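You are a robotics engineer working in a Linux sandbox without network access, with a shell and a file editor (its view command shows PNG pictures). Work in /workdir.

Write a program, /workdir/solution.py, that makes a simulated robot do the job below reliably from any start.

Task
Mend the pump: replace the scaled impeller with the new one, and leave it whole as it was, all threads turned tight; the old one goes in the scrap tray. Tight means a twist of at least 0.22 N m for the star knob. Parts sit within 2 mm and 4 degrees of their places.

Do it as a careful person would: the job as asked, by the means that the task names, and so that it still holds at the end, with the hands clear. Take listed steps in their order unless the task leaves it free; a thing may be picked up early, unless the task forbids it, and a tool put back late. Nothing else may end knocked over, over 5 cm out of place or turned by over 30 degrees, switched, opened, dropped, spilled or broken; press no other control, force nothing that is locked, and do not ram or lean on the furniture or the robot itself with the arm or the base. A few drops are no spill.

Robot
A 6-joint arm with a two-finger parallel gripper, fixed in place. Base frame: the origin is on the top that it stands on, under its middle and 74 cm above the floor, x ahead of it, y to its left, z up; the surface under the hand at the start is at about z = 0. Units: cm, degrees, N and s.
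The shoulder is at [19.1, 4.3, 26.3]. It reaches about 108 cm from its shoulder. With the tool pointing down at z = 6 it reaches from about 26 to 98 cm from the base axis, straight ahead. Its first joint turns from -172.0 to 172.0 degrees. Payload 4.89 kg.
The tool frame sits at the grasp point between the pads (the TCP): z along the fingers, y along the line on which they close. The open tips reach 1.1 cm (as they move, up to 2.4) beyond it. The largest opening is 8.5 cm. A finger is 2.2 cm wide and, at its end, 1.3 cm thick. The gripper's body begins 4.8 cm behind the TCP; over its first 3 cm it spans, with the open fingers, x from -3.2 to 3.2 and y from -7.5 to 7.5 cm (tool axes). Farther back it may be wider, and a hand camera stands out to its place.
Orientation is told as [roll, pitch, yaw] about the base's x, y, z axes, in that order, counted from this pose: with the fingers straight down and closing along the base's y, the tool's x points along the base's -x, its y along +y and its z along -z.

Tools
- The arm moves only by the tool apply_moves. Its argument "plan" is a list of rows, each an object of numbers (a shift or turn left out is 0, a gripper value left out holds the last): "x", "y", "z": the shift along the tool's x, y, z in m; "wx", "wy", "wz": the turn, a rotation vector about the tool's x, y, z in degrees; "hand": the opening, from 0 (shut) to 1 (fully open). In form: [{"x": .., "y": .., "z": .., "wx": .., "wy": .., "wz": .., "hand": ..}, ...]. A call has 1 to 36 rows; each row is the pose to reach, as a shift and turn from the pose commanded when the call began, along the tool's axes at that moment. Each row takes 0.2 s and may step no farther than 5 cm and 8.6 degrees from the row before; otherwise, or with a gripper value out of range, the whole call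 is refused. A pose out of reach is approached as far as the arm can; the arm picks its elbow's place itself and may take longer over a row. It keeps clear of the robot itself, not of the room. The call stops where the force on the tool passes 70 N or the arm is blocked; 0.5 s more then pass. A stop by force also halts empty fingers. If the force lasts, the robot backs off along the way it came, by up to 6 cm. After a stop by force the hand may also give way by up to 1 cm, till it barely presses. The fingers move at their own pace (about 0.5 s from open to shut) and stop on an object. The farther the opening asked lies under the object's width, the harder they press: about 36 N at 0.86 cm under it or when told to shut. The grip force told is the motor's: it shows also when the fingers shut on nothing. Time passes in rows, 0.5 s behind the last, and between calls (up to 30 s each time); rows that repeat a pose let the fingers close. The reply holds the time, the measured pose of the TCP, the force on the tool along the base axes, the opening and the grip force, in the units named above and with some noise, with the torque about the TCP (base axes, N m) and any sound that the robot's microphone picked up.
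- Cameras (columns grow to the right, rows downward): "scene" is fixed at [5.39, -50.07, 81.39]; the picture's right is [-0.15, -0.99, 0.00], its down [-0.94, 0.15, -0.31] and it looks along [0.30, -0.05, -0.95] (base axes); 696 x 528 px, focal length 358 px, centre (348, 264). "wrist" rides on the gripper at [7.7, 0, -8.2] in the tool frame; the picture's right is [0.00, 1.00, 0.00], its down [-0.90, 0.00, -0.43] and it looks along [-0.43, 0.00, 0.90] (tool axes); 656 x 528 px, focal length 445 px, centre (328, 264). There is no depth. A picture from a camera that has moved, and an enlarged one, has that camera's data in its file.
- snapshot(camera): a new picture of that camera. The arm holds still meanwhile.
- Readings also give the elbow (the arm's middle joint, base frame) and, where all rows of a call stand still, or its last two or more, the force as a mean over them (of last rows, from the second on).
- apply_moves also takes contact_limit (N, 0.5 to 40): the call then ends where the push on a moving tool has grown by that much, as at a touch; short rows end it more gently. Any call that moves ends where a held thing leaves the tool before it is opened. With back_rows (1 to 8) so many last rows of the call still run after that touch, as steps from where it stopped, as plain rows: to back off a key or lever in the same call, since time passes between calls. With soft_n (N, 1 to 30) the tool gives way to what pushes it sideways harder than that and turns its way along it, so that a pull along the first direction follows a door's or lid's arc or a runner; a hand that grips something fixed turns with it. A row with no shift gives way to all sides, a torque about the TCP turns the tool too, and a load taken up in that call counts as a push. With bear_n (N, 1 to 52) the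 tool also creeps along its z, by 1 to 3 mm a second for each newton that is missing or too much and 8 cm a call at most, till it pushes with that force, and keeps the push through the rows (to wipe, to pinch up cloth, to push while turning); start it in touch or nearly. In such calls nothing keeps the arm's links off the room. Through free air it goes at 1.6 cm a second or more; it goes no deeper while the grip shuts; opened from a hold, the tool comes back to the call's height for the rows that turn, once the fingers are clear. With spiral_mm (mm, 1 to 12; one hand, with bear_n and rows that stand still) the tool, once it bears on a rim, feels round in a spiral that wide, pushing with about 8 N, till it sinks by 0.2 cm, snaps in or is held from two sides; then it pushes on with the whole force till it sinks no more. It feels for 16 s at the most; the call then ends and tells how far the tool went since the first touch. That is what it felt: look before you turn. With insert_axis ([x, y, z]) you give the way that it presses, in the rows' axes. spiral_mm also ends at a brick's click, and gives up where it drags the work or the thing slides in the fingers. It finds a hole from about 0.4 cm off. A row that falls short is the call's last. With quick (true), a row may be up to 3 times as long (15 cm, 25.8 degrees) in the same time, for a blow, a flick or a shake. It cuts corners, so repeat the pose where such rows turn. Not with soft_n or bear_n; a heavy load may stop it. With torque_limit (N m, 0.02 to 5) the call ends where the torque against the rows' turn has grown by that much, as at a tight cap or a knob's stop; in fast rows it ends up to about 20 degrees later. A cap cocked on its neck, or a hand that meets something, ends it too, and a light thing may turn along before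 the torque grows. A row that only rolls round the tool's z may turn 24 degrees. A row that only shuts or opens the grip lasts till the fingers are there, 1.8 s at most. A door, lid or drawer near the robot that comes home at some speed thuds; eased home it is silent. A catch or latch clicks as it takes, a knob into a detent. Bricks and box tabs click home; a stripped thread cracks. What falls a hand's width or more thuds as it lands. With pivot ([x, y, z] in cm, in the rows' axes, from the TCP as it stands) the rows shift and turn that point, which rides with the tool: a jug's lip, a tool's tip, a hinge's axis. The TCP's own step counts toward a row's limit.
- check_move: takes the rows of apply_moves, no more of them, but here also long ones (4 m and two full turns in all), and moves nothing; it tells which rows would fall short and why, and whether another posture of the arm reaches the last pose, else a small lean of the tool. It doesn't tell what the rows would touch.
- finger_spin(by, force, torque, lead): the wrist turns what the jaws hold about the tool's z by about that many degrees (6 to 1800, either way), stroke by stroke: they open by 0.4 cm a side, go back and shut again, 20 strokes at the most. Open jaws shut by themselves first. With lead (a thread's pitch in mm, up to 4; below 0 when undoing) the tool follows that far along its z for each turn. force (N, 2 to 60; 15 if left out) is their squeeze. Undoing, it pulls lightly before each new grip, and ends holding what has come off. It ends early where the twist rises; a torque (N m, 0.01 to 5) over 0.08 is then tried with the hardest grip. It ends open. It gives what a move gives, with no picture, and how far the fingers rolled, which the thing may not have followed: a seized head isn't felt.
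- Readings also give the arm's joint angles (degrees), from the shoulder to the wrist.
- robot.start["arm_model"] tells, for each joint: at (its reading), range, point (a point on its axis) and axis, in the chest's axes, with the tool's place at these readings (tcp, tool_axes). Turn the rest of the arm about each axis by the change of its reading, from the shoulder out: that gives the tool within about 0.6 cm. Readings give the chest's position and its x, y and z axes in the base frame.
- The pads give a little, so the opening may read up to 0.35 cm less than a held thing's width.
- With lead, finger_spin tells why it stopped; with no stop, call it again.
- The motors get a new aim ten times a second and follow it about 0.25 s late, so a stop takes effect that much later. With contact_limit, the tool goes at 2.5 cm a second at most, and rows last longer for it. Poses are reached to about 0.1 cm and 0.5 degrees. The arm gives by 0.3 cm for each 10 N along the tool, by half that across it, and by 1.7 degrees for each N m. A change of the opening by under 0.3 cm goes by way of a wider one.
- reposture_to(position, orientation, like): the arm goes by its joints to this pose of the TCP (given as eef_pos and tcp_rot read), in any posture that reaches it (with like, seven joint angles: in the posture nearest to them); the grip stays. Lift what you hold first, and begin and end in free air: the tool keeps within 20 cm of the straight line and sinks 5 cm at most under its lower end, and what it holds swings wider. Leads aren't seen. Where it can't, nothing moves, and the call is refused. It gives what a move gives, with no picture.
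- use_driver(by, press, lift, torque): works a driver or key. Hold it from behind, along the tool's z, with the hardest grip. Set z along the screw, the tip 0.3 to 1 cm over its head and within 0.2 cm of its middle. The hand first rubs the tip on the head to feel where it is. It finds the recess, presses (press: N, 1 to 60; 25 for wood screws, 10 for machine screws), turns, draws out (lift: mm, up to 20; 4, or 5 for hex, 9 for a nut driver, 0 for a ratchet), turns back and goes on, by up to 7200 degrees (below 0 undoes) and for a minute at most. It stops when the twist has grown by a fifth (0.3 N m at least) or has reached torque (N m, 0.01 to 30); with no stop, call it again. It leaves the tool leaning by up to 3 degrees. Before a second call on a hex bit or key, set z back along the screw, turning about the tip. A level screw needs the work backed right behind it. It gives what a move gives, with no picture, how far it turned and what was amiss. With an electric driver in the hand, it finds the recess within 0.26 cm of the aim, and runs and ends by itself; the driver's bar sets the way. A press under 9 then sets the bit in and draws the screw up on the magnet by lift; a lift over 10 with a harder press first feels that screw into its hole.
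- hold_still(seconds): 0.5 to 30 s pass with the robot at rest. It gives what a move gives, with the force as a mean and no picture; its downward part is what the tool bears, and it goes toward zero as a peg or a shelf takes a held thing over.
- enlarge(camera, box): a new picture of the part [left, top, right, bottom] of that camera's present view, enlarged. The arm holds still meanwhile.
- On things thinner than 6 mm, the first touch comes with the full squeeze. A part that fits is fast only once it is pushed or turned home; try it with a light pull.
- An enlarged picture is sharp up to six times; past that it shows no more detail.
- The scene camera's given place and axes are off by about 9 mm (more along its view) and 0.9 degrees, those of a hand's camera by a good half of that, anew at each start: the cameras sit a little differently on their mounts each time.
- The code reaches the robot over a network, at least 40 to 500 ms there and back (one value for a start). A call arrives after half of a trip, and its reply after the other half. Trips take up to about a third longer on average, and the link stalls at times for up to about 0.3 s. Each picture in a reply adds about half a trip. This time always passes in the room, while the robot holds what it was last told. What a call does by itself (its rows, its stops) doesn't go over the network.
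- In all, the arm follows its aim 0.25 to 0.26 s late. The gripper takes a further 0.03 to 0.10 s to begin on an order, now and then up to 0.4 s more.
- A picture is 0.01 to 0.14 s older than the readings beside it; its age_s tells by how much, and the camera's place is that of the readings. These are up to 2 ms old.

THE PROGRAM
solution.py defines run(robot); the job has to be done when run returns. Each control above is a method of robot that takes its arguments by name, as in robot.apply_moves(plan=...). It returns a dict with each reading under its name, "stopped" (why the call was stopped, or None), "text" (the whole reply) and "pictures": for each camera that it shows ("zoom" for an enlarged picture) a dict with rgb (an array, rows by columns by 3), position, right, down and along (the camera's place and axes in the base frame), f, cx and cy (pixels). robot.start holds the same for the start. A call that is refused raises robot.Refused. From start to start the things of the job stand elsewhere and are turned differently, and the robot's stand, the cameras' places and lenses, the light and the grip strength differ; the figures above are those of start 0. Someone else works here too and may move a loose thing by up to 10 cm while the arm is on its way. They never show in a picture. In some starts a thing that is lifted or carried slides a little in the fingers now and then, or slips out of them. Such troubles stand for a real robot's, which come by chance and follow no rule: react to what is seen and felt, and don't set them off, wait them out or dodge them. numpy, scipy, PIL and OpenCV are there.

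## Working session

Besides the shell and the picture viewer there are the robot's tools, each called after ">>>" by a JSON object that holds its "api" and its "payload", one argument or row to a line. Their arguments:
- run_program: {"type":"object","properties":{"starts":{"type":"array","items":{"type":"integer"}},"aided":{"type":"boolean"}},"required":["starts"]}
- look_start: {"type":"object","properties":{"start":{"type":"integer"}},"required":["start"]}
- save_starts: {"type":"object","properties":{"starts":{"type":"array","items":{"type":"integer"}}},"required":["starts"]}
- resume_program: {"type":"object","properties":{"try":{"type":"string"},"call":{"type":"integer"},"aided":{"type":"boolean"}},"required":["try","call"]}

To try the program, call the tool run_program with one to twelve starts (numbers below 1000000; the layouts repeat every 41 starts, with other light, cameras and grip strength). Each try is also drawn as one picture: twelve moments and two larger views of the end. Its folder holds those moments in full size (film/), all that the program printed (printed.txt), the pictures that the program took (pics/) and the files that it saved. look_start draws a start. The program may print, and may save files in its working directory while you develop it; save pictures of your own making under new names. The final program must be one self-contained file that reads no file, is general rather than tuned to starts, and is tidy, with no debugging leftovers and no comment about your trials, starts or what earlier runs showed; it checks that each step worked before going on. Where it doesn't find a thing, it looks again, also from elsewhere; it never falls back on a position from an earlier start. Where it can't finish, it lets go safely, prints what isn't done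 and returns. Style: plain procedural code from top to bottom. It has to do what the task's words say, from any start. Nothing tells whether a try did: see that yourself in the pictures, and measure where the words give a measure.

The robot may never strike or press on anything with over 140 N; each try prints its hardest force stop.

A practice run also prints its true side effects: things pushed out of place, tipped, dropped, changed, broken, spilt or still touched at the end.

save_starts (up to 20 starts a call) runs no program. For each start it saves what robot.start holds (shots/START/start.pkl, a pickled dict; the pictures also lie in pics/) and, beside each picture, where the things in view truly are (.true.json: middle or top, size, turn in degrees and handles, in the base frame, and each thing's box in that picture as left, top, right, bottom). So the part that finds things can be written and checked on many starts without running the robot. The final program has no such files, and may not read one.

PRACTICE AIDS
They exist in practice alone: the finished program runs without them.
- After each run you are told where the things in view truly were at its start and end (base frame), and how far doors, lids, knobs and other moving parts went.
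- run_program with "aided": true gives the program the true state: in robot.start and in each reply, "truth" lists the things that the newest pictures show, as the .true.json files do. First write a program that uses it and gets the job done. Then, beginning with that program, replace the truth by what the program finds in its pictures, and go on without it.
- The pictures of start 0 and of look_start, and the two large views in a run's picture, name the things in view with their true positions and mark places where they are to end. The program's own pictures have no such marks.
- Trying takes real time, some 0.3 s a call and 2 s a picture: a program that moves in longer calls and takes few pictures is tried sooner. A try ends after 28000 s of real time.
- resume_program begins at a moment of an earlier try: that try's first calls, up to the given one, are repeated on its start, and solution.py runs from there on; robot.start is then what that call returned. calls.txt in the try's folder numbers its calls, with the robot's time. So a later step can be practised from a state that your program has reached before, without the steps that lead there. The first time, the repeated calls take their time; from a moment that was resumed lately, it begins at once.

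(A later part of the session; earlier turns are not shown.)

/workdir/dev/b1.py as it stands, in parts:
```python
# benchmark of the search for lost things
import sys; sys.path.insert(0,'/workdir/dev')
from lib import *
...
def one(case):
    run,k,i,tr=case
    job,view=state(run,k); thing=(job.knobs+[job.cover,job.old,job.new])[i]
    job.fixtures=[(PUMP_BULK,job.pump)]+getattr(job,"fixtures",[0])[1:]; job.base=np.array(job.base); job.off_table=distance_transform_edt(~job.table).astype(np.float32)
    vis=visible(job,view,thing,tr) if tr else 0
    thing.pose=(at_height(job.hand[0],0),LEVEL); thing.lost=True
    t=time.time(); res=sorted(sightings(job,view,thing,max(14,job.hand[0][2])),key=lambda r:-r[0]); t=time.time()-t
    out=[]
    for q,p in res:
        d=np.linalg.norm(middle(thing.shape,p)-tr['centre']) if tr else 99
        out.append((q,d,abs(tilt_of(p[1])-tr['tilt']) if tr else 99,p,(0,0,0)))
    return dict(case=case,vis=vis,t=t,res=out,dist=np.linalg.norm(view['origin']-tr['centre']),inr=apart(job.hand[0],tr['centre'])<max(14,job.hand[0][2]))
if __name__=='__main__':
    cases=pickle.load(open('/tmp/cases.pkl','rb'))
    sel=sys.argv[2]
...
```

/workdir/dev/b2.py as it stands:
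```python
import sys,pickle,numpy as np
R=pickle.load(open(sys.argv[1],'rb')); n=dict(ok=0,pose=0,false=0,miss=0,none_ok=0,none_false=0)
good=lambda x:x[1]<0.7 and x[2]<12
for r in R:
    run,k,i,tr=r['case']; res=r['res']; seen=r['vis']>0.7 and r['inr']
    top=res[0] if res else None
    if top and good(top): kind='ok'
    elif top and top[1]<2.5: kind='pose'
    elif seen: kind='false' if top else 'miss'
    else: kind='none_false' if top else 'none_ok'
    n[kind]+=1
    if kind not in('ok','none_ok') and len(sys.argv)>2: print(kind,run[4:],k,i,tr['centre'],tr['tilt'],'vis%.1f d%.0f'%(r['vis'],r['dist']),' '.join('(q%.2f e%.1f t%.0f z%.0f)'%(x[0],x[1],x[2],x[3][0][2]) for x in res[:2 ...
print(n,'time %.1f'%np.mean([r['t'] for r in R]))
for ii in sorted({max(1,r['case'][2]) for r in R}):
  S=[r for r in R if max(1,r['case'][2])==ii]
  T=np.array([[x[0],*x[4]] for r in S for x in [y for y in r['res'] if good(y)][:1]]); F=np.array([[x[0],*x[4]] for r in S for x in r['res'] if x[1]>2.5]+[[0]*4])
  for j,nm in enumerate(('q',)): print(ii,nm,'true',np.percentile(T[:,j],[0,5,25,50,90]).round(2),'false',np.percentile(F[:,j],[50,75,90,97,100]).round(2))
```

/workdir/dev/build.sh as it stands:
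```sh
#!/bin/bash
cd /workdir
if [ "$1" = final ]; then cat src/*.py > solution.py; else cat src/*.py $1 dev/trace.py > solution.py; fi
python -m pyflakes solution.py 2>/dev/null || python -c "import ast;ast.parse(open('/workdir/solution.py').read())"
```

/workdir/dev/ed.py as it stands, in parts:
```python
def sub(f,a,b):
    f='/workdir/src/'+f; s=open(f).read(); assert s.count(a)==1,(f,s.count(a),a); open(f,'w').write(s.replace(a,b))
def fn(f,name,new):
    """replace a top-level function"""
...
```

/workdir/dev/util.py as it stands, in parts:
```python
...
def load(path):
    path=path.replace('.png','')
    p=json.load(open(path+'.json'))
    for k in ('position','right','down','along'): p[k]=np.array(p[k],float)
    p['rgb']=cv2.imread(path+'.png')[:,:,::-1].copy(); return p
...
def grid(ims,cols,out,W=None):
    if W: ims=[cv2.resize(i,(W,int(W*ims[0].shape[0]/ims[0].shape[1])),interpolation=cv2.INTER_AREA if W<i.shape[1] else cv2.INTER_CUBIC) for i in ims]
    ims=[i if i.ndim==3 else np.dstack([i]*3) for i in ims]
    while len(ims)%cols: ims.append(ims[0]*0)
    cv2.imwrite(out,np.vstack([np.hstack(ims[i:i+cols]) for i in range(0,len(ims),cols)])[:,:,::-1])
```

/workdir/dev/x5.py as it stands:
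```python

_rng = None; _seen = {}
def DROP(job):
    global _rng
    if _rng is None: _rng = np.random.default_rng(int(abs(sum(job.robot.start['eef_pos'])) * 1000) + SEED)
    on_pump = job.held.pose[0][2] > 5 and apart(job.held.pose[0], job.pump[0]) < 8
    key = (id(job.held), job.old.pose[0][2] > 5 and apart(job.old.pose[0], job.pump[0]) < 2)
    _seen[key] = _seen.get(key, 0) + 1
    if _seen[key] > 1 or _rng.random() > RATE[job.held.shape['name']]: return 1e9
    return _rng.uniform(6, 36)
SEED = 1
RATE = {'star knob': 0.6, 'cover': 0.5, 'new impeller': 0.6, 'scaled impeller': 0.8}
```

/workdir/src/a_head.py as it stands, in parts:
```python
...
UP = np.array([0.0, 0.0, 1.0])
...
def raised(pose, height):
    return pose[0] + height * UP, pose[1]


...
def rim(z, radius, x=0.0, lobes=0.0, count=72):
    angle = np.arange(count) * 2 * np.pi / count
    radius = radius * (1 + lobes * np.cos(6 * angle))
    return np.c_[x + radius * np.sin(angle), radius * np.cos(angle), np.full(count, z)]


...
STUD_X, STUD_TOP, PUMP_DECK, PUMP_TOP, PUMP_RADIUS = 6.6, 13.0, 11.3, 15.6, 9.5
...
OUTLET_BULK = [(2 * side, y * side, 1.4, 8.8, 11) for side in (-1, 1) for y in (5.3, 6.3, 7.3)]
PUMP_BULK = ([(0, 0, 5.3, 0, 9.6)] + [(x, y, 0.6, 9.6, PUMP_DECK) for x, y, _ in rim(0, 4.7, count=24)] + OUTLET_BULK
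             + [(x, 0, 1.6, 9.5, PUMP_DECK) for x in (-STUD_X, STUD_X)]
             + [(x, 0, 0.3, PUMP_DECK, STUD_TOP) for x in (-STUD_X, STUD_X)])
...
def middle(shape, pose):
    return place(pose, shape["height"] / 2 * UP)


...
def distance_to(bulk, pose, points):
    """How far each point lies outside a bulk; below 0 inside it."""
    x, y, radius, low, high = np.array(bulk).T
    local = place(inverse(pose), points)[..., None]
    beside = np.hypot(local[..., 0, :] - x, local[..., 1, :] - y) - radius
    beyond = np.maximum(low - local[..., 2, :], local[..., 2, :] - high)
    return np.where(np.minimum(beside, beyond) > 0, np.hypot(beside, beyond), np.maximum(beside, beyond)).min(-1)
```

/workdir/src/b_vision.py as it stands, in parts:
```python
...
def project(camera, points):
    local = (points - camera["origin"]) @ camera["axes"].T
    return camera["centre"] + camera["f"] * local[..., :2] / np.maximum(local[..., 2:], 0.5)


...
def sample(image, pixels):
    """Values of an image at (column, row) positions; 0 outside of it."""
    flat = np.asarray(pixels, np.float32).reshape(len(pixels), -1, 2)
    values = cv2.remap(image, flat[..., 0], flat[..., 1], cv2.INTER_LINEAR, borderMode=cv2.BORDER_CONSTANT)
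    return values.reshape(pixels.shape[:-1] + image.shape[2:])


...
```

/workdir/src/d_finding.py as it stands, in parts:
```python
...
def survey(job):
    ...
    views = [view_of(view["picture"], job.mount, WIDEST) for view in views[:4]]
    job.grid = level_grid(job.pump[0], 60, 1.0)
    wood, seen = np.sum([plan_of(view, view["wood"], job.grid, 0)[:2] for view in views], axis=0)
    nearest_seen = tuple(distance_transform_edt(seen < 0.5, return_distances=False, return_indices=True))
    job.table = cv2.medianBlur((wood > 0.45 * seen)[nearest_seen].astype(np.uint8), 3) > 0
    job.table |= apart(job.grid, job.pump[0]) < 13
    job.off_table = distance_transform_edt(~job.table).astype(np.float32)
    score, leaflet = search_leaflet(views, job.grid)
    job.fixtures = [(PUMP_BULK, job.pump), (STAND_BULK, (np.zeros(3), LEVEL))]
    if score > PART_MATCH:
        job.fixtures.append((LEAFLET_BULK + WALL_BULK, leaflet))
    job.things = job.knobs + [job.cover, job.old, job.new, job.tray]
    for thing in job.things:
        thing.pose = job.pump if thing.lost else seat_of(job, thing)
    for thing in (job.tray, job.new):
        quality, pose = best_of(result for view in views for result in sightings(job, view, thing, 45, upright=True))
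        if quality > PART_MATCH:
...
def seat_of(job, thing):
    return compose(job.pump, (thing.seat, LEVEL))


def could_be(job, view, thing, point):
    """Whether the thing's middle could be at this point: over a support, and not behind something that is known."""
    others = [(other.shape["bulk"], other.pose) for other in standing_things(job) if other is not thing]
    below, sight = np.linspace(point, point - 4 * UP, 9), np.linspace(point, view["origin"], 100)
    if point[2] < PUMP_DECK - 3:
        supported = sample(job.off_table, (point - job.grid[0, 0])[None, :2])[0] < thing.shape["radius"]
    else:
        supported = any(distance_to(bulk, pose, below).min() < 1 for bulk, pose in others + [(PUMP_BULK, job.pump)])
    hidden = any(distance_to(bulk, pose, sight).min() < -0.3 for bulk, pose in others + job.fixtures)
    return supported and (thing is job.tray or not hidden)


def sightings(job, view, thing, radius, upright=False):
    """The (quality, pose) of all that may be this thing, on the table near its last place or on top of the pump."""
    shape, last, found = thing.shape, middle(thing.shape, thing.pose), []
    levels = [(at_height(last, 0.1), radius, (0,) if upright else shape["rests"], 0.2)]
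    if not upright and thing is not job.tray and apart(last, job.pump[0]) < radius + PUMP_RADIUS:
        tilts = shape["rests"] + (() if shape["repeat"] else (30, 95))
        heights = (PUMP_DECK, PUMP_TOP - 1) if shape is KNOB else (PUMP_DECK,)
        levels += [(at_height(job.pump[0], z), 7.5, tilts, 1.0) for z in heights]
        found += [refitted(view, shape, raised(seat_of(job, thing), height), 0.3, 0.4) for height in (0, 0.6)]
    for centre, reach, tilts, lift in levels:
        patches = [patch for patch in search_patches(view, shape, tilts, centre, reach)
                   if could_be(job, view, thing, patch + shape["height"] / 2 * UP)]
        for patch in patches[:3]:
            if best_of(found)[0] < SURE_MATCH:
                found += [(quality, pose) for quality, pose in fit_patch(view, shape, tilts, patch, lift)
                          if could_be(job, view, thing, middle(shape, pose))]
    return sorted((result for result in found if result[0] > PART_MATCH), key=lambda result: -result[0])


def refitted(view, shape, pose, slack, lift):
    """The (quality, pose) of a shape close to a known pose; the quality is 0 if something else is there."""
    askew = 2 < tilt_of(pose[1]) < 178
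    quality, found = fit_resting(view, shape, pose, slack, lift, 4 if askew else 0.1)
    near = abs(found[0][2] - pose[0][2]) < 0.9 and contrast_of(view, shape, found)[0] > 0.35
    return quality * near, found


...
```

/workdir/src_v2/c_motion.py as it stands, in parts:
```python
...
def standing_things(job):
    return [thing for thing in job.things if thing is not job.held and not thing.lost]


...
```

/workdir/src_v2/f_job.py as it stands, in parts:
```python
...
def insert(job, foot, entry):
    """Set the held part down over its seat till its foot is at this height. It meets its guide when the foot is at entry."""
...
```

View /tmp/m.png

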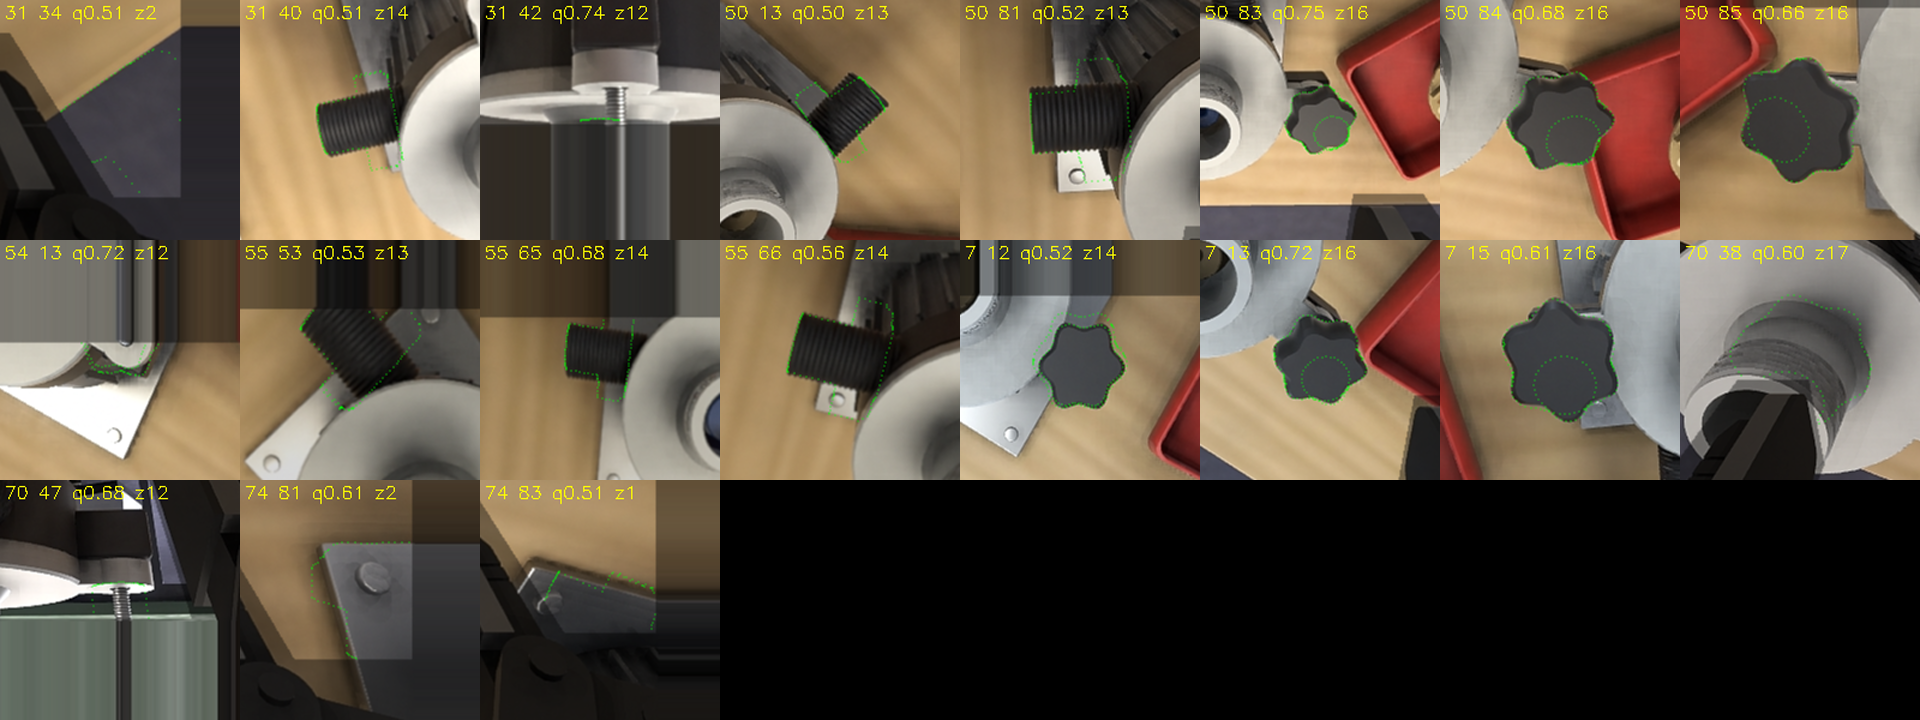

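```bash
cd /workdir; cat > /tmp/e5.py <<'E'
import sys; sys.path.insert(0,'/workdir/dev')
from ed import *
sub('a_head.py',' in rim(0, 4.7, count=24)] + OUTLET_BULK\n',' in rim(0, 4.7, count=24)]\n')
sub('d_finding.py','job.fixtures = [(PUMP_BULK, job.pump),','job.fixtures = [(PUMP_BULK + OUTLET_BULK, job.pump),')
fn('d_finding.py','could_be','''
def could_be(job, view, thing, point):
    """Whether the thing's middle could be seen at this point: over a support, and not in or behind something known."""
    others = [other for other in standing_things(job) if other is not thing]
    bulks = [(other.shape["bulk"], other.pose) for other in others]
    below, sight = np.linspace(point, point - 4 * UP, 9), np.linspace(point, view["origin"], 100)
    if point[2] < PUMP_DECK - 3:
        supported = sample(job.off_table, (point - job.grid[0, 0])[None, :2])[0] < thing.shape["radius"]
    else:
        supported = any(distance_to(bulk, pose, below).min() < 0.7 for bulk, pose in bulks + [(PUMP_BULK, job.pump)])
    hidden = (sample(view["clear"], project(view, point[None]))[0] < 0.5
              or any(distance_to(bulk, pose, sight).min() < -0.3 for bulk, pose in bulks + job.fixtures)
              or any(np.linalg.norm(middle(other.shape, other.pose) - point) < 2.4 for other in others
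                     if other.shape is thing.shape))
    return supported and (thing is job.tray or not hidden)
''')
sub('d_finding.py','''        found += [refitted(view, shape, raised(seat_of(job, thing), height), 0.3, 0.4) for height in (0, 0.6)]
''','''        seats = [raised(seat_of(job, thing), height) for height in (0, 0.6)]
        found += [refitted(view, shape, seat, 0.3, 0.4) for seat in seats
                  if could_be(job, view, thing, middle(shape, seat) + UP)]
''')
E
python /tmp/e5.py; sed -i 's/job.fixtures=\[(PUMP_BULK,/job.fixtures=[(PUMP_BULK+OUTLET_BULK,/' dev/b1.py; cat > /tmp/p.py <<'E'
import pickle
R=pickle.load(open('/tmp/k3.pkl','rb'))
c=[r['case'] for i,r in enumerate(R) if any(x[1]>1 for x in r['res']) or r['case'][3]['centre'][2]>5 or i%5==0]
pickle.dump(c,open('/tmp/cases_s.pkl','wb')); print(len(c))
E
python /tmp/p.py; sed -i "s#open('/tmp/cases.pkl','rb')#open(os.environ.get('C','/tmp/cases.pkl'),'rb')#" dev/b1.py; C=/tmp/cases_s.pkl OMP_NUM_THREADS=1 timeout 575 python dev/b1.py /tmp/k4.pkl k; python dev/b2.py /tmp/k4.pkl v;  OMP_NUM_THREADS=1 python dev/b1.py /tmp/o3.pkl o; python dev/b2.py /tmp/o3.pkl v
```

```text
46
none_false start50 83 1 [86.7, 1.9, 1.5] 58 vis0.0 d53 (q0.58 e48.2 t14 z15)
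none_false start55 66 0 [32.5, 37.8, -72.5] 58 vis0.0 d102 (q0.50 e87.7 t29 z13)
none_false start7 13 0 [54.3, -68.9, -72.6] 180 vis0.0 d110 (q0.52 e92.6 t126 z15)
none_false start70 38 1 [42.3, -63.4, 1.9] 90 vis0.0 d31 (q0.60 e22.0 t83 z17) (q0.59 e21.8 t33 z16)
pose start74 83 0 [66.6, -42.3, 1.5] 58 vis1.0 d16 (q0.60 e1.3 t35 z2) (q0.60 e0.1 t0 z1)
{'ok': 23, 'pose': 1, 'false': 0, 'miss': 0, 'none_ok': 18, 'none_false': 4} time 7.8
1 q true [0.6  0.68 0.81 0.84 0.9 ] false [0.52 0.58 0.6  0.6  0.61]
miss start0 61 4 [12.0, -61.1, 3.0] 62 vis0.8 d15 
miss start50 29 4 [73.8, 11.4, 3.0] 130 vis1.0 d12 
miss start50 35 4 [66.6, 20.6, 3.0] 62 vis1.0 d15 
pose start50 52 4 [69.2, 19.6, 3.0] 62 vis1.0 d19 (q0.71 e0.8 t62 z5) (q0.58 e0.2 t1 z2)
miss start50 53 4 [69.2, 19.6, 3.0] 62 vis1.0 d15 
pose start50 71 4 [62.8, 17.5, 3.0] 62 vis1.0 d24 (q0.73 e0.7 t64 z5) (q0.68 e0.8 t67 z6)
miss start50 75 4 [62.8, 17.5, 3.0] 62 vis1.0 d15 
miss start54 34 4 [74.1, 25.0, 3.0] 62 vis1.0 d19 
miss start70 34 4 [42.3, -65.2, 3.0] 62 vis0.8 d15 
none_false start74 50 3 [45.5, -15.2, 3.4] 62 vis0.0 d57 (q0.55 e47.9 t66 z5)
none_false start74 51 3 [45.5, -15.2, 3.4] 62 vis0.0 d62 (q0.54 e48.0 t69 z5) (q0.51 e47.6 t0 z1)
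miss start74 101 3 [45.5, -15.2, 3.4] 62 vis0.8 d27 
miss start74 102 3 [45.5, -15.2, 3.4] 62 vis0.8 d27 
{'ok': 71, 'pose': 2, 'false': 0, 'miss': 9, 'none_ok': 55, 'none_false': 2} time 2.7
2 q true [0.9  0.9  0.9  0.91 0.92] false [0. 0. 0. 0. 0.]
3 q true [0.55 0.57 0.66 0.72 0.8 ] false [0.54 0.55 0.55 0.55 0.56]
4 q true [0.54 0.61 0.74 0.81 0.91] false [0.25 0.38 0.45 0.49 0.5 ]
```

```bash
cd /workdir; sed -i 's/^SEED = .*/SEED = 2/; s/^RATE = .*/RATE = {"star knob": 0.6, "cover": 0.3, "new impeller": 0.5, "scaled impeller": 0.5}/' dev/x5.py; dev/build.sh dev/x5.py
```

```text
(no output)
```

>>> {"api": "run_program", "payload": {
  "starts": [7,31,50,55,91,98,103,110],
  "aided": true
}}

```text
start 7: the program ran to its end; ended at 1195 s after 252 calls; force stops 0; side effects: none; picture: runs/020_start7/film.png
truly, at the start (base frame, cm): new impeller middle [26.5, -77.9, 3.5], turned 17.0 degrees; pump cover middle [30.3, -65.0, 13.1], turned 90.0 degrees; star knob middle [30.3, -71.6, 13.4], turned 90.0 degrees; star knob middle [30.3, -58.4, 13.4], turned 90.0 degrees; scaled impeller middle [30.3, -65.0, 9.4], turned 90.0 degrees; pump scrap top [25.4, -44.3, 0.4], turned 95.0 degrees
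truly, at the end (base frame, cm): new impeller middle [30.3, -65.0, 9.4], turned -23.0 degrees; pump cover middle [30.3, -65.0, 13.1], turned 89.0 degrees; star knob middle [30.3, -71.6, 13.4], turned -94.0 degrees; star knob middle [30.3, -58.4, 13.4], turned 145.0 degrees; scaled impeller middle [25.4, -44.4, 3.9], turned 67.0 degrees; scrap tray middle [25.4, -44.3, 1.8], turned 95.0 degrees
The pump is mended.

start 31: the program ran to its end; ended at 1646 s after 608 calls; force stops 0; side effects: none; picture: runs/020_start31/film.png
truly, at the start (base frame, cm): new impeller middle [76.3, 13.1, 3.5], turned -48.0 degrees; pump cover middle [55.0, 30.5, 13.1], turned 180.0 degrees; star knob middle [61.6, 30.5, 13.3], turned 180.0 degrees; star knob middle [48.4, 30.5, 13.3], turned 180.0 degrees; pump scrap top [37.1, 34.4, 0.4], turned -168.0 degrees; scrap tray middle [37.1, 34.4, 1.8], turned -168.0 degrees; leaflet middle [43.3, 3.0, 13.3], turned 177.0 degrees
truly, at the end (base frame, cm): new impeller middle [76.3, 13.1, 3.5], turned -48.0 degrees; pump cover middle [55.0, 30.5, 13.1], turned 180.0 degrees; star knob middle [86.2, -1.1, 1.4], turned 92.0 degrees; star knob middle [83.7, 20.2, 1.4], turned -87.0 degrees; pump scrap top [37.1, 34.4, 0.4], turned -168.0 degrees
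Stopped, because the star knob could not be put aside. Not done: take off the second knob; take off the cover; put the scaled impeller in the tray; fit the new impeller; put the cover back; tighten the first knob; tighten the second knob; see that all is in its place.

start 50: the program ran to its end; ended at 1134 s after 231 calls; force stops 0; side effects: pump scaled was dropped, not set down; picture: runs/020_start50/film.png
truly, at the start (base frame, cm): new impeller middle [72.5, 7.7, 3.5], turned 144.0 degrees; pump cover middle [50.0, 20.5, 13.1], turned 180.0 degrees; star knob middle [56.6, 20.5, 13.3], turned 180.0 degrees; star knob middle [43.4, 20.5, 13.3], turned 180.0 degrees; pump scrap top [30.0, 23.1, 0.4], turned -147.0 degrees; scrap tray middle [30.0, 23.1, 1.8], turned -147.0 degrees
truly, at the end (base frame, cm): pump cover middle [49.9, 20.4, 13.1], turned 180.0 degrees; star knob middle [56.6, 20.5, 13.3], turned 93.0 degrees; star knob middle [43.4, 20.5, 13.3], turned -9.0 degrees; scaled impeller middle [31.0, 23.3, 3.9], turned -165.0 degrees; pump scrap top [30.0, 23.1, 0.4], turned -147.0 degrees; scrap tray middle [30.0, 23.1, 1.8], turned -147.0 degrees; leaflet middle [38.5, -6.7, 13.3], turned -175.0 degrees
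The pump is mended.

start 55: the program ran to its end; ended at 1173 s after 251 calls; force stops 0; side effects: none; picture: runs/020_start55/film.png
truly, at the start (base frame, cm): new impeller middle [50.0, 16.1, 3.5], turned -175.0 degrees; pump cover middle [50.0, 30.5, 13.1], turned -180.0 degrees; star knob middle [56.6, 30.5, 13.3], turned -180.0 degrees; star knob middle [43.4, 30.5, 13.3], turned -180.0 degrees; pump scrap top [35.0, 20.4, 0.4], turned -173.0 degrees; leaflet middle [56.2, -7.3, 13.3], turned -177.0 degrees
truly, at the end (base frame, cm): new impeller middle [50.1, 30.6, 9.4], turned 144.0 degrees; pump cover middle [50.1, 30.5, 13.1], turned -180.0 degrees; star knob middle [56.6, 30.5, 13.3], turned -124.0 degrees; star knob middle [43.4, 30.5, 13.3], turned 170.0 degrees; scaled impeller middle [35.4, 21.2, 3.9], turned 180.0 degrees; pump scrap top [35.3, 21.1, 0.4], turned -173.0 degrees; scrap tray middle [35.3, 21.1, 1.8], turned -173.0 degrees; leaflet middle [56.2, -7.3, 13.3], turned -177.0 degrees
The pump is mended.

start 91: the program ran to its end; ended at 950 s after 267 calls; force stops 0; side effects: none; picture: runs/020_start91/film.png
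truly, at the start (base frame, cm): new impeller middle [72.5, 7.7, 3.5], turned 144.0 degrees; pump cover middle [50.0, 20.5, 13.1], turned 180.0 degrees; star knob middle [56.6, 20.5, 13.3], turned 180.0 degrees; star knob middle [43.4, 20.5, 13.3], turned 180.0 degrees; scaled impeller middle [50.0, 20.5, 9.4], turned 180.0 degrees; pump scrap top [30.0, 23.1, 0.4], turned -147.0 degrees; scrap tray middle [30.0, 23.1, 1.8], turned -147.0 degrees; leaflet middle [38.5, -6.7, 13.3], turned -175.0 degrees
truly, at the end (base frame, cm): new impeller middle [72.5, 7.7, 3.5], turned 144.0 degrees; pump cover middle [50.0, 20.5, 13.1], turned 180.0 degrees; star knob middle [58.2, 6.8, 1.5], turned 139.0 degrees; star knob middle [66.8, 16.1, 1.8], turned 38.0 degrees; scaled impeller middle [50.0, 20.5, 9.4], turned 180.0 degrees; pump scrap top [30.0, 23.1, 0.4], turned -147.0 degrees; leaflet middle [38.5, -6.7, 13.3], turned -175.0 degrees; scrap tray middle [30.0, 23.1, 1.8], turned -147.0 degrees
Stopped, because the star knob could not be picked up. Not done: take off the second knob; take off the cover; put the scaled impeller in the tray; fit the new impeller; put the cover back; tighten the first knob; tighten the second knob; see that all is in its place.

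start 98: the program ran to its end; ended at 617 s after 95 calls; force stops 0; side effects: none; picture: runs/020_start98/film.png
truly, at the start (base frame, cm): new impeller middle [28.1, -77.8, 3.5], turned -82.0 degrees; pump cover middle [25.4, -60.0, 13.1], turned 90.0 degrees; star knob middle [25.4, -66.6, 13.4], turned 90.0 degrees; star knob middle [25.4, -53.4, 13.4], turned 90.0 degrees; scaled impeller middle [25.4, -60.0, 9.4], turned 90.0 degrees; pump scrap top [14.5, -44.1, 0.4], turned 121.0 degrees
truly, at the end (base frame, cm): new impeller middle [28.1, -77.8, 3.5], turned -82.0 degrees; pump cover middle [25.4, -60.0, 13.1], turned 90.0 degrees; star knob middle [26.3, -34.0, 1.4], turned -1.0 degrees; star knob middle [-3.5, -31.8, 1.8], turned 119.0 degrees; scaled impeller middle [25.4, -60.0, 9.4], turned 90.0 degrees; pump scrap top [14.5, -44.1, 0.4], turned 121.0 degrees; leaflet middle [-13.8, -65.5, 13.3], turned 93.0 degrees; scrap tray middle [14.5, -44.1, 1.8], turned 121.0 degrees
Stopped, because the arm was stopped on its way. Not done: take off the second knob; take off the cover; put the scaled impeller in the tray; fit the new impeller; put the cover back; tighten the first knob; tighten the second knob; see that all is in its place.

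start 103: the program ran to its end; ended at 1193 s after 249 calls; force stops 0; side effects: none; picture: runs/020_start103/film.png
truly, at the start (base frame, cm): new impeller middle [25.6, -82.9, 3.5], turned -58.0 degrees; pump cover middle [30.4, -65.0, 13.1], turned 90.0 degrees; star knob middle [30.4, -71.6, 13.4], turned 90.0 degrees; star knob middle [30.4, -58.4, 13.4], turned 90.0 degrees; scaled impeller middle [30.4, -65.0, 9.4], turned 90.0 degrees; pump scrap top [27.9, -47.1, 0.4], turned 172.0 degrees; rubber gasket middle [33.3, 13.0, 1.9], turned 90.0 degrees; gasket rest middle [33.3, 13.0, 0.9], turned 90.0 degrees
truly, at the end (base frame, cm): new impeller middle [30.4, -65.0, 9.4], turned -156.0 degrees; pump cover middle [30.4, -65.1, 13.1], turned 90.0 degrees; star knob middle [30.4, -71.6, 13.4], turned 84.0 degrees; star knob middle [30.4, -58.4, 13.4], turned -114.0 degrees; scaled impeller middle [27.9, -47.2, 3.9], turned 90.0 degrees; pump scrap top [28.0, -47.1, 0.4], turned 171.0 degrees; scrap tray middle [28.0, -47.1, 1.8], turned 171.0 degrees; leaflet middle [-5.0, -63.0, 13.3], turned 83.0 degrees
The pump is mended.

start 110: the program ran to its end; ended at 1329 s after 307 calls; force stops 0; side effects: none; picture: runs/020_start110/film.png
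truly, at the start (base frame, cm): new impeller middle [34.5, -79.5, 3.5], turned 32.0 degrees; pump cover middle [30.5, -55.0, 13.1], turned 90.0 degrees; star knob middle [30.5, -61.6, 13.4], turned 90.0 degrees; star knob middle [30.5, -48.4, 13.4], turned 90.0 degrees; scaled impeller middle [30.5, -55.0, 9.4], turned 90.0 degrees; pump scrap top [33.7, -38.4, 0.4], turned 161.0 degrees; leaflet middle [-1.0, -58.2, 13.3], turned 91.0 degrees
truly, at the end (base frame, cm): new impeller middle [34.5, -79.5, 3.5], turned 32.0 degrees; pump cover middle [15.7, -56.8, 2.5], turned 104.0 degrees; star knob middle [32.5, -22.1, 1.4], turned -165.0 degrees; star knob middle [14.5, -40.1, 1.4], turned -14.0 degrees; scaled impeller middle [30.5, -55.0, 9.4], turned 90.0 degrees; pump scrap top [33.7, -38.4, 0.4], turned 161.0 degrees; leaflet middle [-1.1, -58.2, 13.3], turned 91.0 degrees; scrap tray middle [33.7, -38.4, 1.8], turned 161.0 degrees
Stopped, because the cover was not found. Not done: take off the cover; put the scaled impeller in the tray; fit the new impeller; put the cover back; tighten the first knob; tighten the second knob; see that all is in its place.
```

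```bash
cd /workdir; dev/E 020 130
```

```text
== 020_start103
71: INJECT star knob row 3 of 21
     TRUE star knob [17.5, -38.3] y87.0 t58 z-0.7
78: !unscrew RuntimeError('the star knob has slipped out of the fingers')
     TRUE scrap tray [28.0, -47.1] y171.0 t0 z0.0
137: !unscrew RuntimeError('the arm was stopped on its way')
199: INJECT star knob row 2 of 3
     TRUE star knob [19.3, -77.2] y-45.0 t0 z0.0
206: !unscrew RuntimeError('the star knob has slipped out of the fingers')
     TRUE pump cover [30.4, -65.1] y90.0 t0 z10.6
382: INJECT cover row 5 of 6
     TRUE star knob [16.3, -36.0] y44.0 t1 z0.0
     TRUE star knob [16.5, -35.9] y44.0 t1 z2.4
== 020_start110
70: INJECT star knob row 12 of 21
     TRUE star knob [19.5, -32.0] y-180.0 t0 z0.0
     TRUE star knob [32.6, -22.1] y-165.0 t0 z15.7
134: INJECT star knob row 14 of 20
     TRUE star knob [39.5, -70.0] y16.0 t1 z0.0
     TRUE star knob [14.7, -39.9] y-15.0 t1 z16.9
185: INJECT cover row 3 of 10
     TRUE pump cover [15.7, -56.8] y104.0 t180 z0.0 ; leaflet [-1.1, -58.2] y91.0 t0 z0.0
191: !put_aside RuntimeError('the cover has slipped out of the fingers')
      5 253: !put_aside RuntimeError('the cover was not found')
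== 020_start31
64: INJECT star knob row 15 of 18
     TRUE star knob [83.7, 20.2] y-87.0 t0 z0.0
71: !unscrew RuntimeError('the star knob has slipped out of the fingers')
     TRUE star knob [61.6, 30.5] y21.0 t0 z12.3
116: INJECT star knob row 5 of 18
     TRUE star knob [51.4, 15.8] y-7.0 t180 z0.0
123: !unscrew RuntimeError('the star knob has slipped out of the fingers')
     TRUE star knob [51.5, 15.9] y-6.0 t180 z0.0
      5 404: !unscrew RuntimeError('the star knob could not be put aside')
== 020_start50
120: INJECT star knob row 7 of 21
     TRUE star knob [86.8, 20.6] y-89.0 t0 z0.0
127: !unscrew RuntimeError('the star knob has slipped out of the fingers')
     TRUE pump cover [49.9, 20.5] y180.0 t0 z10.6
205: INJECT scaled impeller row 10 of 12
     TRUE scaled impeller [31.0, 23.3] y-165.0 t0 z0.4
210: !scrap RuntimeError('the scaled impeller has slipped out of the fingers')
     TRUE new impeller [72.4, 7.8] y143.0 t0 z0.0
350: INJECT star knob row 1 of 30
     TRUE star knob [78.9, 15.7] y151.0 t0 z0.0
355: !screw_on RuntimeError('the star knob has slipped out of the fingers')
     TRUE star knob [78.7, 15.6] y152.0 t1 z0.0
== 020_start55
114: INJECT star knob row 11 of 12
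     TRUE star knob [84.3, 31.6] y-91.0 t0 z0.0
121: !unscrew RuntimeError('the star knob has slipped out of the fingers')
     TRUE pump cover [50.0, 30.4] y-180.0 t0 z13.1
167: INJECT cover row 10 of 21
     TRUE pump cover [71.1, 24.6] y165.0 t0 z0.0
     TRUE pump cover [71.0, 24.6] y164.0 t0 z0.0
174: !put_aside RuntimeError('the cover has slipped out of the fingers')
251: INJECT new impeller row 11 of 25
     TRUE new impeller [45.2, 19.8] y89.0 t62 z-3.0 ; scaled impeller [35.0, 20.5] y179.0 t0 z0.4
256: !fit_part RuntimeError('the new impeller has slipped out of the fingers')
     TRUE new impeller [45.5, 19.7] y96.0 t63 z-3.0 ; scaled impeller [35.4, 21.2] y180.0 t0 z0.4 ; scrap tray [35.3, 21.1] y-173.0 t0 z0.0
430: INJECT star knob row 3 of 9
     TRUE star knob [43.4, 30.5] y-150.0 t0 z12.6
435: !screw_on RuntimeError('the star knob has slipped out of the fingers')
     TRUE star knob [43.4, 30.5] y-101.0 t0 z12.3
== 020_start7
124: INJECT star knob row 12 of 21
     TRUE star knob [15.2, -56.1] y164.0 t0 z0.0
     TRUE star knob [15.2, -56.0] y164.0 t0 z0.0
132: !unscrew RuntimeError('the star knob has slipped out of the fingers')
217: INJECT scaled impeller row 13 of 21
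     TRUE scaled impeller [25.5, -44.4] y90.0 t0 z0.4
     TRUE scaled impeller [25.3, -44.4] y67.0 t0 z13.6
276: INJECT new impeller row 1 of 7
     TRUE new impeller [30.3, -65.0] y-23.0 t0 z5.9
281: !fit_part RuntimeError('the new impeller has slipped out of the fingers')
     TRUE pump cover [31.2, -25.8] y105.0 t0 z0.0
319: INJECT cover row 0 of 23
     TRUE pump cover [31.2, -26.0] y105.0 t0 z0.0
324: !fit_part RuntimeError('the cover has slipped out of the fingers')
     TRUE pump cover [36.2, -28.6] y99.0 t0 z0.0
497: INJECT star knob row 0 of 1
     TRUE star knob [30.3, -58.4] y180.0 t0 z12.6
     TRUE star knob [30.3, -58.4] y-141.0 t0 z12.3
== 020_start91
62: INJECT star knob row 9 of 18
     TRUE star knob [63.9, 19.6] y170.0 t0 z0.0
69: !unscrew RuntimeError('the star knob has slipped out of the fingers')
     TRUE star knob [56.6, 20.5] y10.0 t0 z12.3
114: INJECT star knob row 2 of 13
     TRUE star knob [58.2, 6.8] y139.0 t58 z-0.7 ; star knob [66.8, 16.1] y38.0 t90 z0.0
121: !unscrew RuntimeError('the star knob has slipped out of the fingers')
      5 196: !unscrew RuntimeError('the star knob could not be picked up')
== 020_start98
119: INJECT star knob row 13 of 21
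     TRUE star knob [9.0, -60.1] y-166.0 t88 z-0.8
     TRUE star knob [9.1, -60.1] y-168.0 t90 z-0.8
127: !unscrew RuntimeError('the star knob has slipped out of the fingers')
165: SLIP
     TRUE star knob [-3.5, -31.8] y119.0 t90 z-0.8
171: !unscrew RuntimeError('the star knob has slipped out of the fingers')
      4 188: !unscrew RuntimeError('the arm was stopped on its way')
```

```bash
cd /workdir; dev/L 020_start31 "INJECT star knob row 5" 95 190
```

```text
INJECT star knob row 5 of 18
#55 12  t483 [72.2 21.37 20.59] [0.0 0.1 146.5] F [-0.3 -0.1 0.7] Tz -0.01 w 0.02 j7 -139.7 heard: thud
TRUE star knob [51.4 15.8] y-7.0 t180 z0.0
#56 1  t484 [72.2 21.37 20.58] [0.0 0.1 146.5] F [0.0 0.0 0.3] Tz 0.0 w 4.54 j7 -139.7 
!carry_over RuntimeError('the star knob has slipped out of the fingers')
!park RuntimeError('the star knob has slipped out of the fingers')
!put_aside RuntimeError('the star knob has slipped out of the fingers')
!unscrew RuntimeError('the star knob has slipped out of the fingers')
>unscrew star knob
>find star knob
#57 6  t486 [72.25 21.31 32.06] [0.0 0.1 146.5] F [-1.1 -0.2 0.0] Tz -0.01 w 8.51 j7 -139.8 
<sightings 5 [[0.93 (51.30 15.93 2.67 y8.6 t180.0@-179)] [0.69 (50.50 15.94 1.80 y21.3 t89.5@0)] [0.60 (50.74 16.91 0.85 y-13.8 t56.4@-33)]]
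#59 11  t492 [51.3 15.9 20.13] [0.0 -0.3 153.1] F [-0.8 -0.4 -0.4] Tz 0.02 w 8.51 j7 -150.0 
<sightings 5 [[0.77 (51.36 15.88 2.72 y30.1 t180.0@-168)] [0.66 (50.22 16.41 0.80 y-0.9 t55.2@-28)] [0.56 (50.32 15.14 0.77 y68.3 t52.9@20)]]
<spot star knob 5 -> 0.77 q0.00 pose=(51.36 15.88 2.72 y30.1 t180.0@-168)
<find star knob -> None q0.00 pose=(51.36 15.88 2.72 y30.1 t180.0@-168)
>put_aside star knob
>take star knob
<choose_grasp star knob -> G(50.56 16.47 3.81 y-36.8 t45.0@143) w1.9 s135 
#61 30  t501 [46.26 19.72 20.68] [-24.2 -27.0 8.2] F [-0.2 0.5 -0.2] Tz -0.02 w 4.07 j7 17.2 
#62 12  t504 [44.91 20.67 20.64] [0.0 -45.0 -36.6] F [-1.2 0.4 0.1] Tz 0.01 w 4.07 j7 60.1 
#63 20 {'cl': 5} t509 [44.91 20.61 10.97] [-0.1 -45.0 -36.6] F [-0.5 0.6 0.6] Tz -0.01 w 4.07 j7 60.0 
<spot star knob 14 -> 0.87 q0.87 pose=(51.66 15.69 2.69 y-83.7 t180.0@-46)
#65 13 {'cl': 5} t512 [48.69 18.02 6.54] [-0.1 -44.9 -37.1] F [-0.1 -0.7 -0.4] Tz -0.01 w 4.07 j7 53.3 
<refit star knob -> True q0.87 pose=(51.60 15.72 2.72 y-31.1 t180.0@-19)
#67 8 {'cl': 5} t515 [50.79 16.3 3.83] [-0.1 -44.9 -37.1] F [-0.7 1.0 0.3] Tz 0.0 w 4.07 j7 49.3 
<refit star knob -> True q0.81 pose=(51.60 15.77 2.74 y36.2 t180.0@14)
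#69 1 {'cl': 8} t517 [50.84 16.36 3.8] [-0.1 -44.9 -37.1] F [0.2 -0.2 -0.7] Tz 0.02 w 4.07 j7 49.3 
#70 1  t518 [50.83 16.38 3.89] [0.0 -45.0 -37.1] F [-0.1 -0.7 2.7] Tz 0.0 w 1.83 j7 49.3 
TRUE star knob [51.5 15.9] y-6.0 t180 z0.0
<take_hold star knob 1.85 -> None 
#71 6 {'cl': 15} t520 [50.81 16.37 6.28] [-0.1 -44.9 -37.1] F [0.0 -0.7 -1.4] Tz -0.03 w 1.83 j7 49.3 
TRUE star knob [51.5 15.9] y-6.0 t180 z2.4
<check_grip -> True q0.76 grasp=(-0.27 0.03 -1.45 y-29.7 t133.5@-180) part=(51.49 15.89 5.07 y-60.5 t178.4@146)
<draw_up -> None 
<take -> None 
>park
<parking_place cover -> [77.04 31.6 0.0] 
<parking_place star knob -> [86.04 -1.4 0.0] 
#73 30  t529 [86.43 0.89 22.24] [-1.9 26.7 57.7] F [0.4 0.9 -0.4] Tz 0.01 w 1.83 j7 -57.5 
TRUE star knob [85.3 -1.0] y120.0 t108 z17.9
#74 2  t530 [87.09 0.4 22.3] [-0.1 27.6 60.0] F [0.3 0.6 -0.2] Tz -0.02 w 1.83 j7 -59.3 
TRUE star knob [86.0 -1.5] y124.0 t107 z18.0
<carry_over [86.04 -1.4 0.0] -> (86.69 -0.27 2.49 y30.3 t106.0@-120) 
<is_bare [86.04 -1.4 0.0] 3.00 -> True 
#76 3  t532 [87.14 0.41 12.65] [-0.1 27.6 60.0] F [0.1 -1.2 0.0] Tz -0.07 w 1.83 j7 -59.2 
TRUE star knob [86.1 -1.5] y124.0 t107 z8.3
#77 21 {'cl': 4.0} t537 [87.17 0.51 3.68] [-0.1 27.6 60.0] F [0.7 0.8 -0.8] Tz -0.02 w 1.83 j7 -59.2 STOP 21: touch
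TRUE star knob [86.1 -1.4] y127.0 t105 z-0.6
#78 1  t538 [87.17 0.51 3.68] [-0.1 27.6 60.0] F [-1.0 0.0 -0.1] Tz 0.0 w 3.43 j7 -59.2 
TRUE star knob [84.0 -4.0] y75.0 t180 z0.0
#79 2  t539 [88.25 2.25 7.75] [-0.1 27.6 60.0] F [-0.2 0.1 -0.2] Tz 0.01 w 3.43 j7 -58.0 
<sightings 0 []
<spot star knob 8 -> 0.00 q0.00 pose=(86.69 -0.26 2.52 y30.5 t105.9@-120)
<set_down (86.69 -0.27 2.49 y30.3 t106.0@-120) -> True 
<park -> None 
>find star knob
#81 16  t546 [86.67 -0.29 32.01] [0.1 0.1 51.0] F [-0.6 -0.2 0.2] Tz 0.01 w 8.52 j7 -60.7 
<sightings 5 [[0.89 (84.01 -3.82 2.76 y88.1 t180.0@51)] [0.61 (85.15 -4.64 0.80 y-175.6 t53.6@153)] [0.60 (85.22 -3.18 0.79 y-113.9 t52.3@-145)]]
#83 7  t551 [84.05 -3.76 20.09] [-0.2 -0.1 77.3] F [-0.2 0.5 -0.6] Tz 0.02 w 8.52 j7 -90.0 
<sightings 5 [[0.83 (83.96 -3.88 2.71 y160.1 t180.0@87)] [0.62 (82.63 -3.69 0.65 y-28.5 t50.4@-25)] [0.59 (85.02 -3.10 0.67 y-59.9 t54.2@-132)]]
<spot star knob 5 -> 0.83 q0.00 pose=(83.96 -3.88 2.71 y160.1 t180.0@87)
<find star knob -> None q0.00 pose=(83.96 -3.88 2.71 y160.1 t180.0@87)
>take star knob
<choose_grasp star knob -> G(83.96 -3.88 4.21 y104.9 t0.0@-93) w1.9 s180 
#85 7  t556 [83.92 -3.83 19.97] [-0.2 -0.1 104.7] F [-1.1 0.2 -0.4] Tz 0.03 w 4.05 j7 -117.4 
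#86 12 {'cl': 5} t559 [83.92 -3.81 14.16] [-0.1 -0.1 104.6] F [-0.5 -0.8 -0.3] Tz 0.0 w 4.05 j7 -117.3 
<spot star knob 14 -> 0.80 q0.80 pose=(84.00 -3.86 2.67 y155.5 t180.0@85)
#88 13 {'cl': 5} t563 [83.94 -3.93 8.1] [-0.1 -0.1 104.6] F [-0.4 -0.4 -0.3] Tz 0.0 w 4.05 j7 -117.4 
<refit star knob -> True q0.78 pose=(83.97 -3.88 2.72 y84.4 t180.0@50)
#90 8 {'cl': 5} t566 [83.95 -3.91 4.24] [-0.1 -0.1 105.1] F [-0.3 -0.1 0.3] Tz -0.04 w 4.05 j7 -117.9 
<refit star knob -> True q0.81 pose=(84.01 -3.92 2.79 y-129.7 t180.0@93)
#92 1 {'cl': 8} t567 [84.01 -3.89 4.3] [-0.1 -0.1 105.1] F [-0.2 -0.4 0.4] Tz 0.01 w 4.05 j7 -117.9 
#93 1  t568 [84.01 -3.9 4.3] [-0.1 -0.1 105.1] F [0.2 -0.4 1.0] Tz 0.01 w 1.86 j7 -117.9 
<take_hold star knob 1.85 -> None 
#94 6 {'cl': 15} t570 [84.0 -3.92 6.77] [-0.1 -0.1 105.1] F [-1.0 0.5 -0.6] Tz -0.02 w 1.86 j7 -117.9 
TRUE star knob [84.0 -4.0] y75.0 t180 z2.5
<check_grip -> True q0.90 grasp=(-0.19 0.01 -1.54 y162.7 t177.6@6) part=(84.04 -4.11 5.23 y-97.3 t177.5@109)
<draw_up -> None 
<take -> None 
>park
<parking_place cover -> [77.04 31.6 0.0] 
<parking_place star knob -> [86.04 -1.4 0.0] 
#96 30  t580 [85.3 -2.09 22.33] [-13.2 4.0 -7.9] F [-0.9 0.7 -0.3] Tz -0.02 w 1.86 j7 0.7 
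TRUE star knob [85.0 -2.7] y-38.0 t166 z17.6
#97 23  t586 [86.55 -0.21 22.29] [3.3 -27.4 -120.6] F [-0.5 0.1 -0.7] Tz 0.01 w 1.86 j7 120.0 
TRUE star knob [86.0 -1.4] y-154.0 t152 z17.3
<carry_over [86.04 -1.4 0.0] -> (86.31 -0.78 3.17 y42.7 t150.1@-114) 
TRUE star knob [86.0 -1.4] y-154.0 t153 z17.3
<is_bare [86.04 -1.4 0.0] 3.00 -> True 
#99 3  t587 [86.53 -0.26 13.62] [3.4 -27.4 -120.6] F [0.4 -0.2 -0.4] Tz 0.02 w 1.86 j7 120.0 
TRUE star knob [86.0 -1.5] y-154.0 t153 z8.6
#100 20 {'cl': 4.0} t592 [86.42 -0.36 4.71] [3.3 -27.4 -121.1] F [-0.5 0.6 0.9] Tz 0.01 w 1.86 j7 120.4 STOP 20: touch
TRUE star knob [85.9 -1.6] y-154.0 t153 z-0.3
#101 1  t593 [86.51 -0.3 4.7] [3.3 -27.4 -121.1] F [-0.1 0.0 0.5] Tz 0.01 w 3.4 j7 120.4 
```

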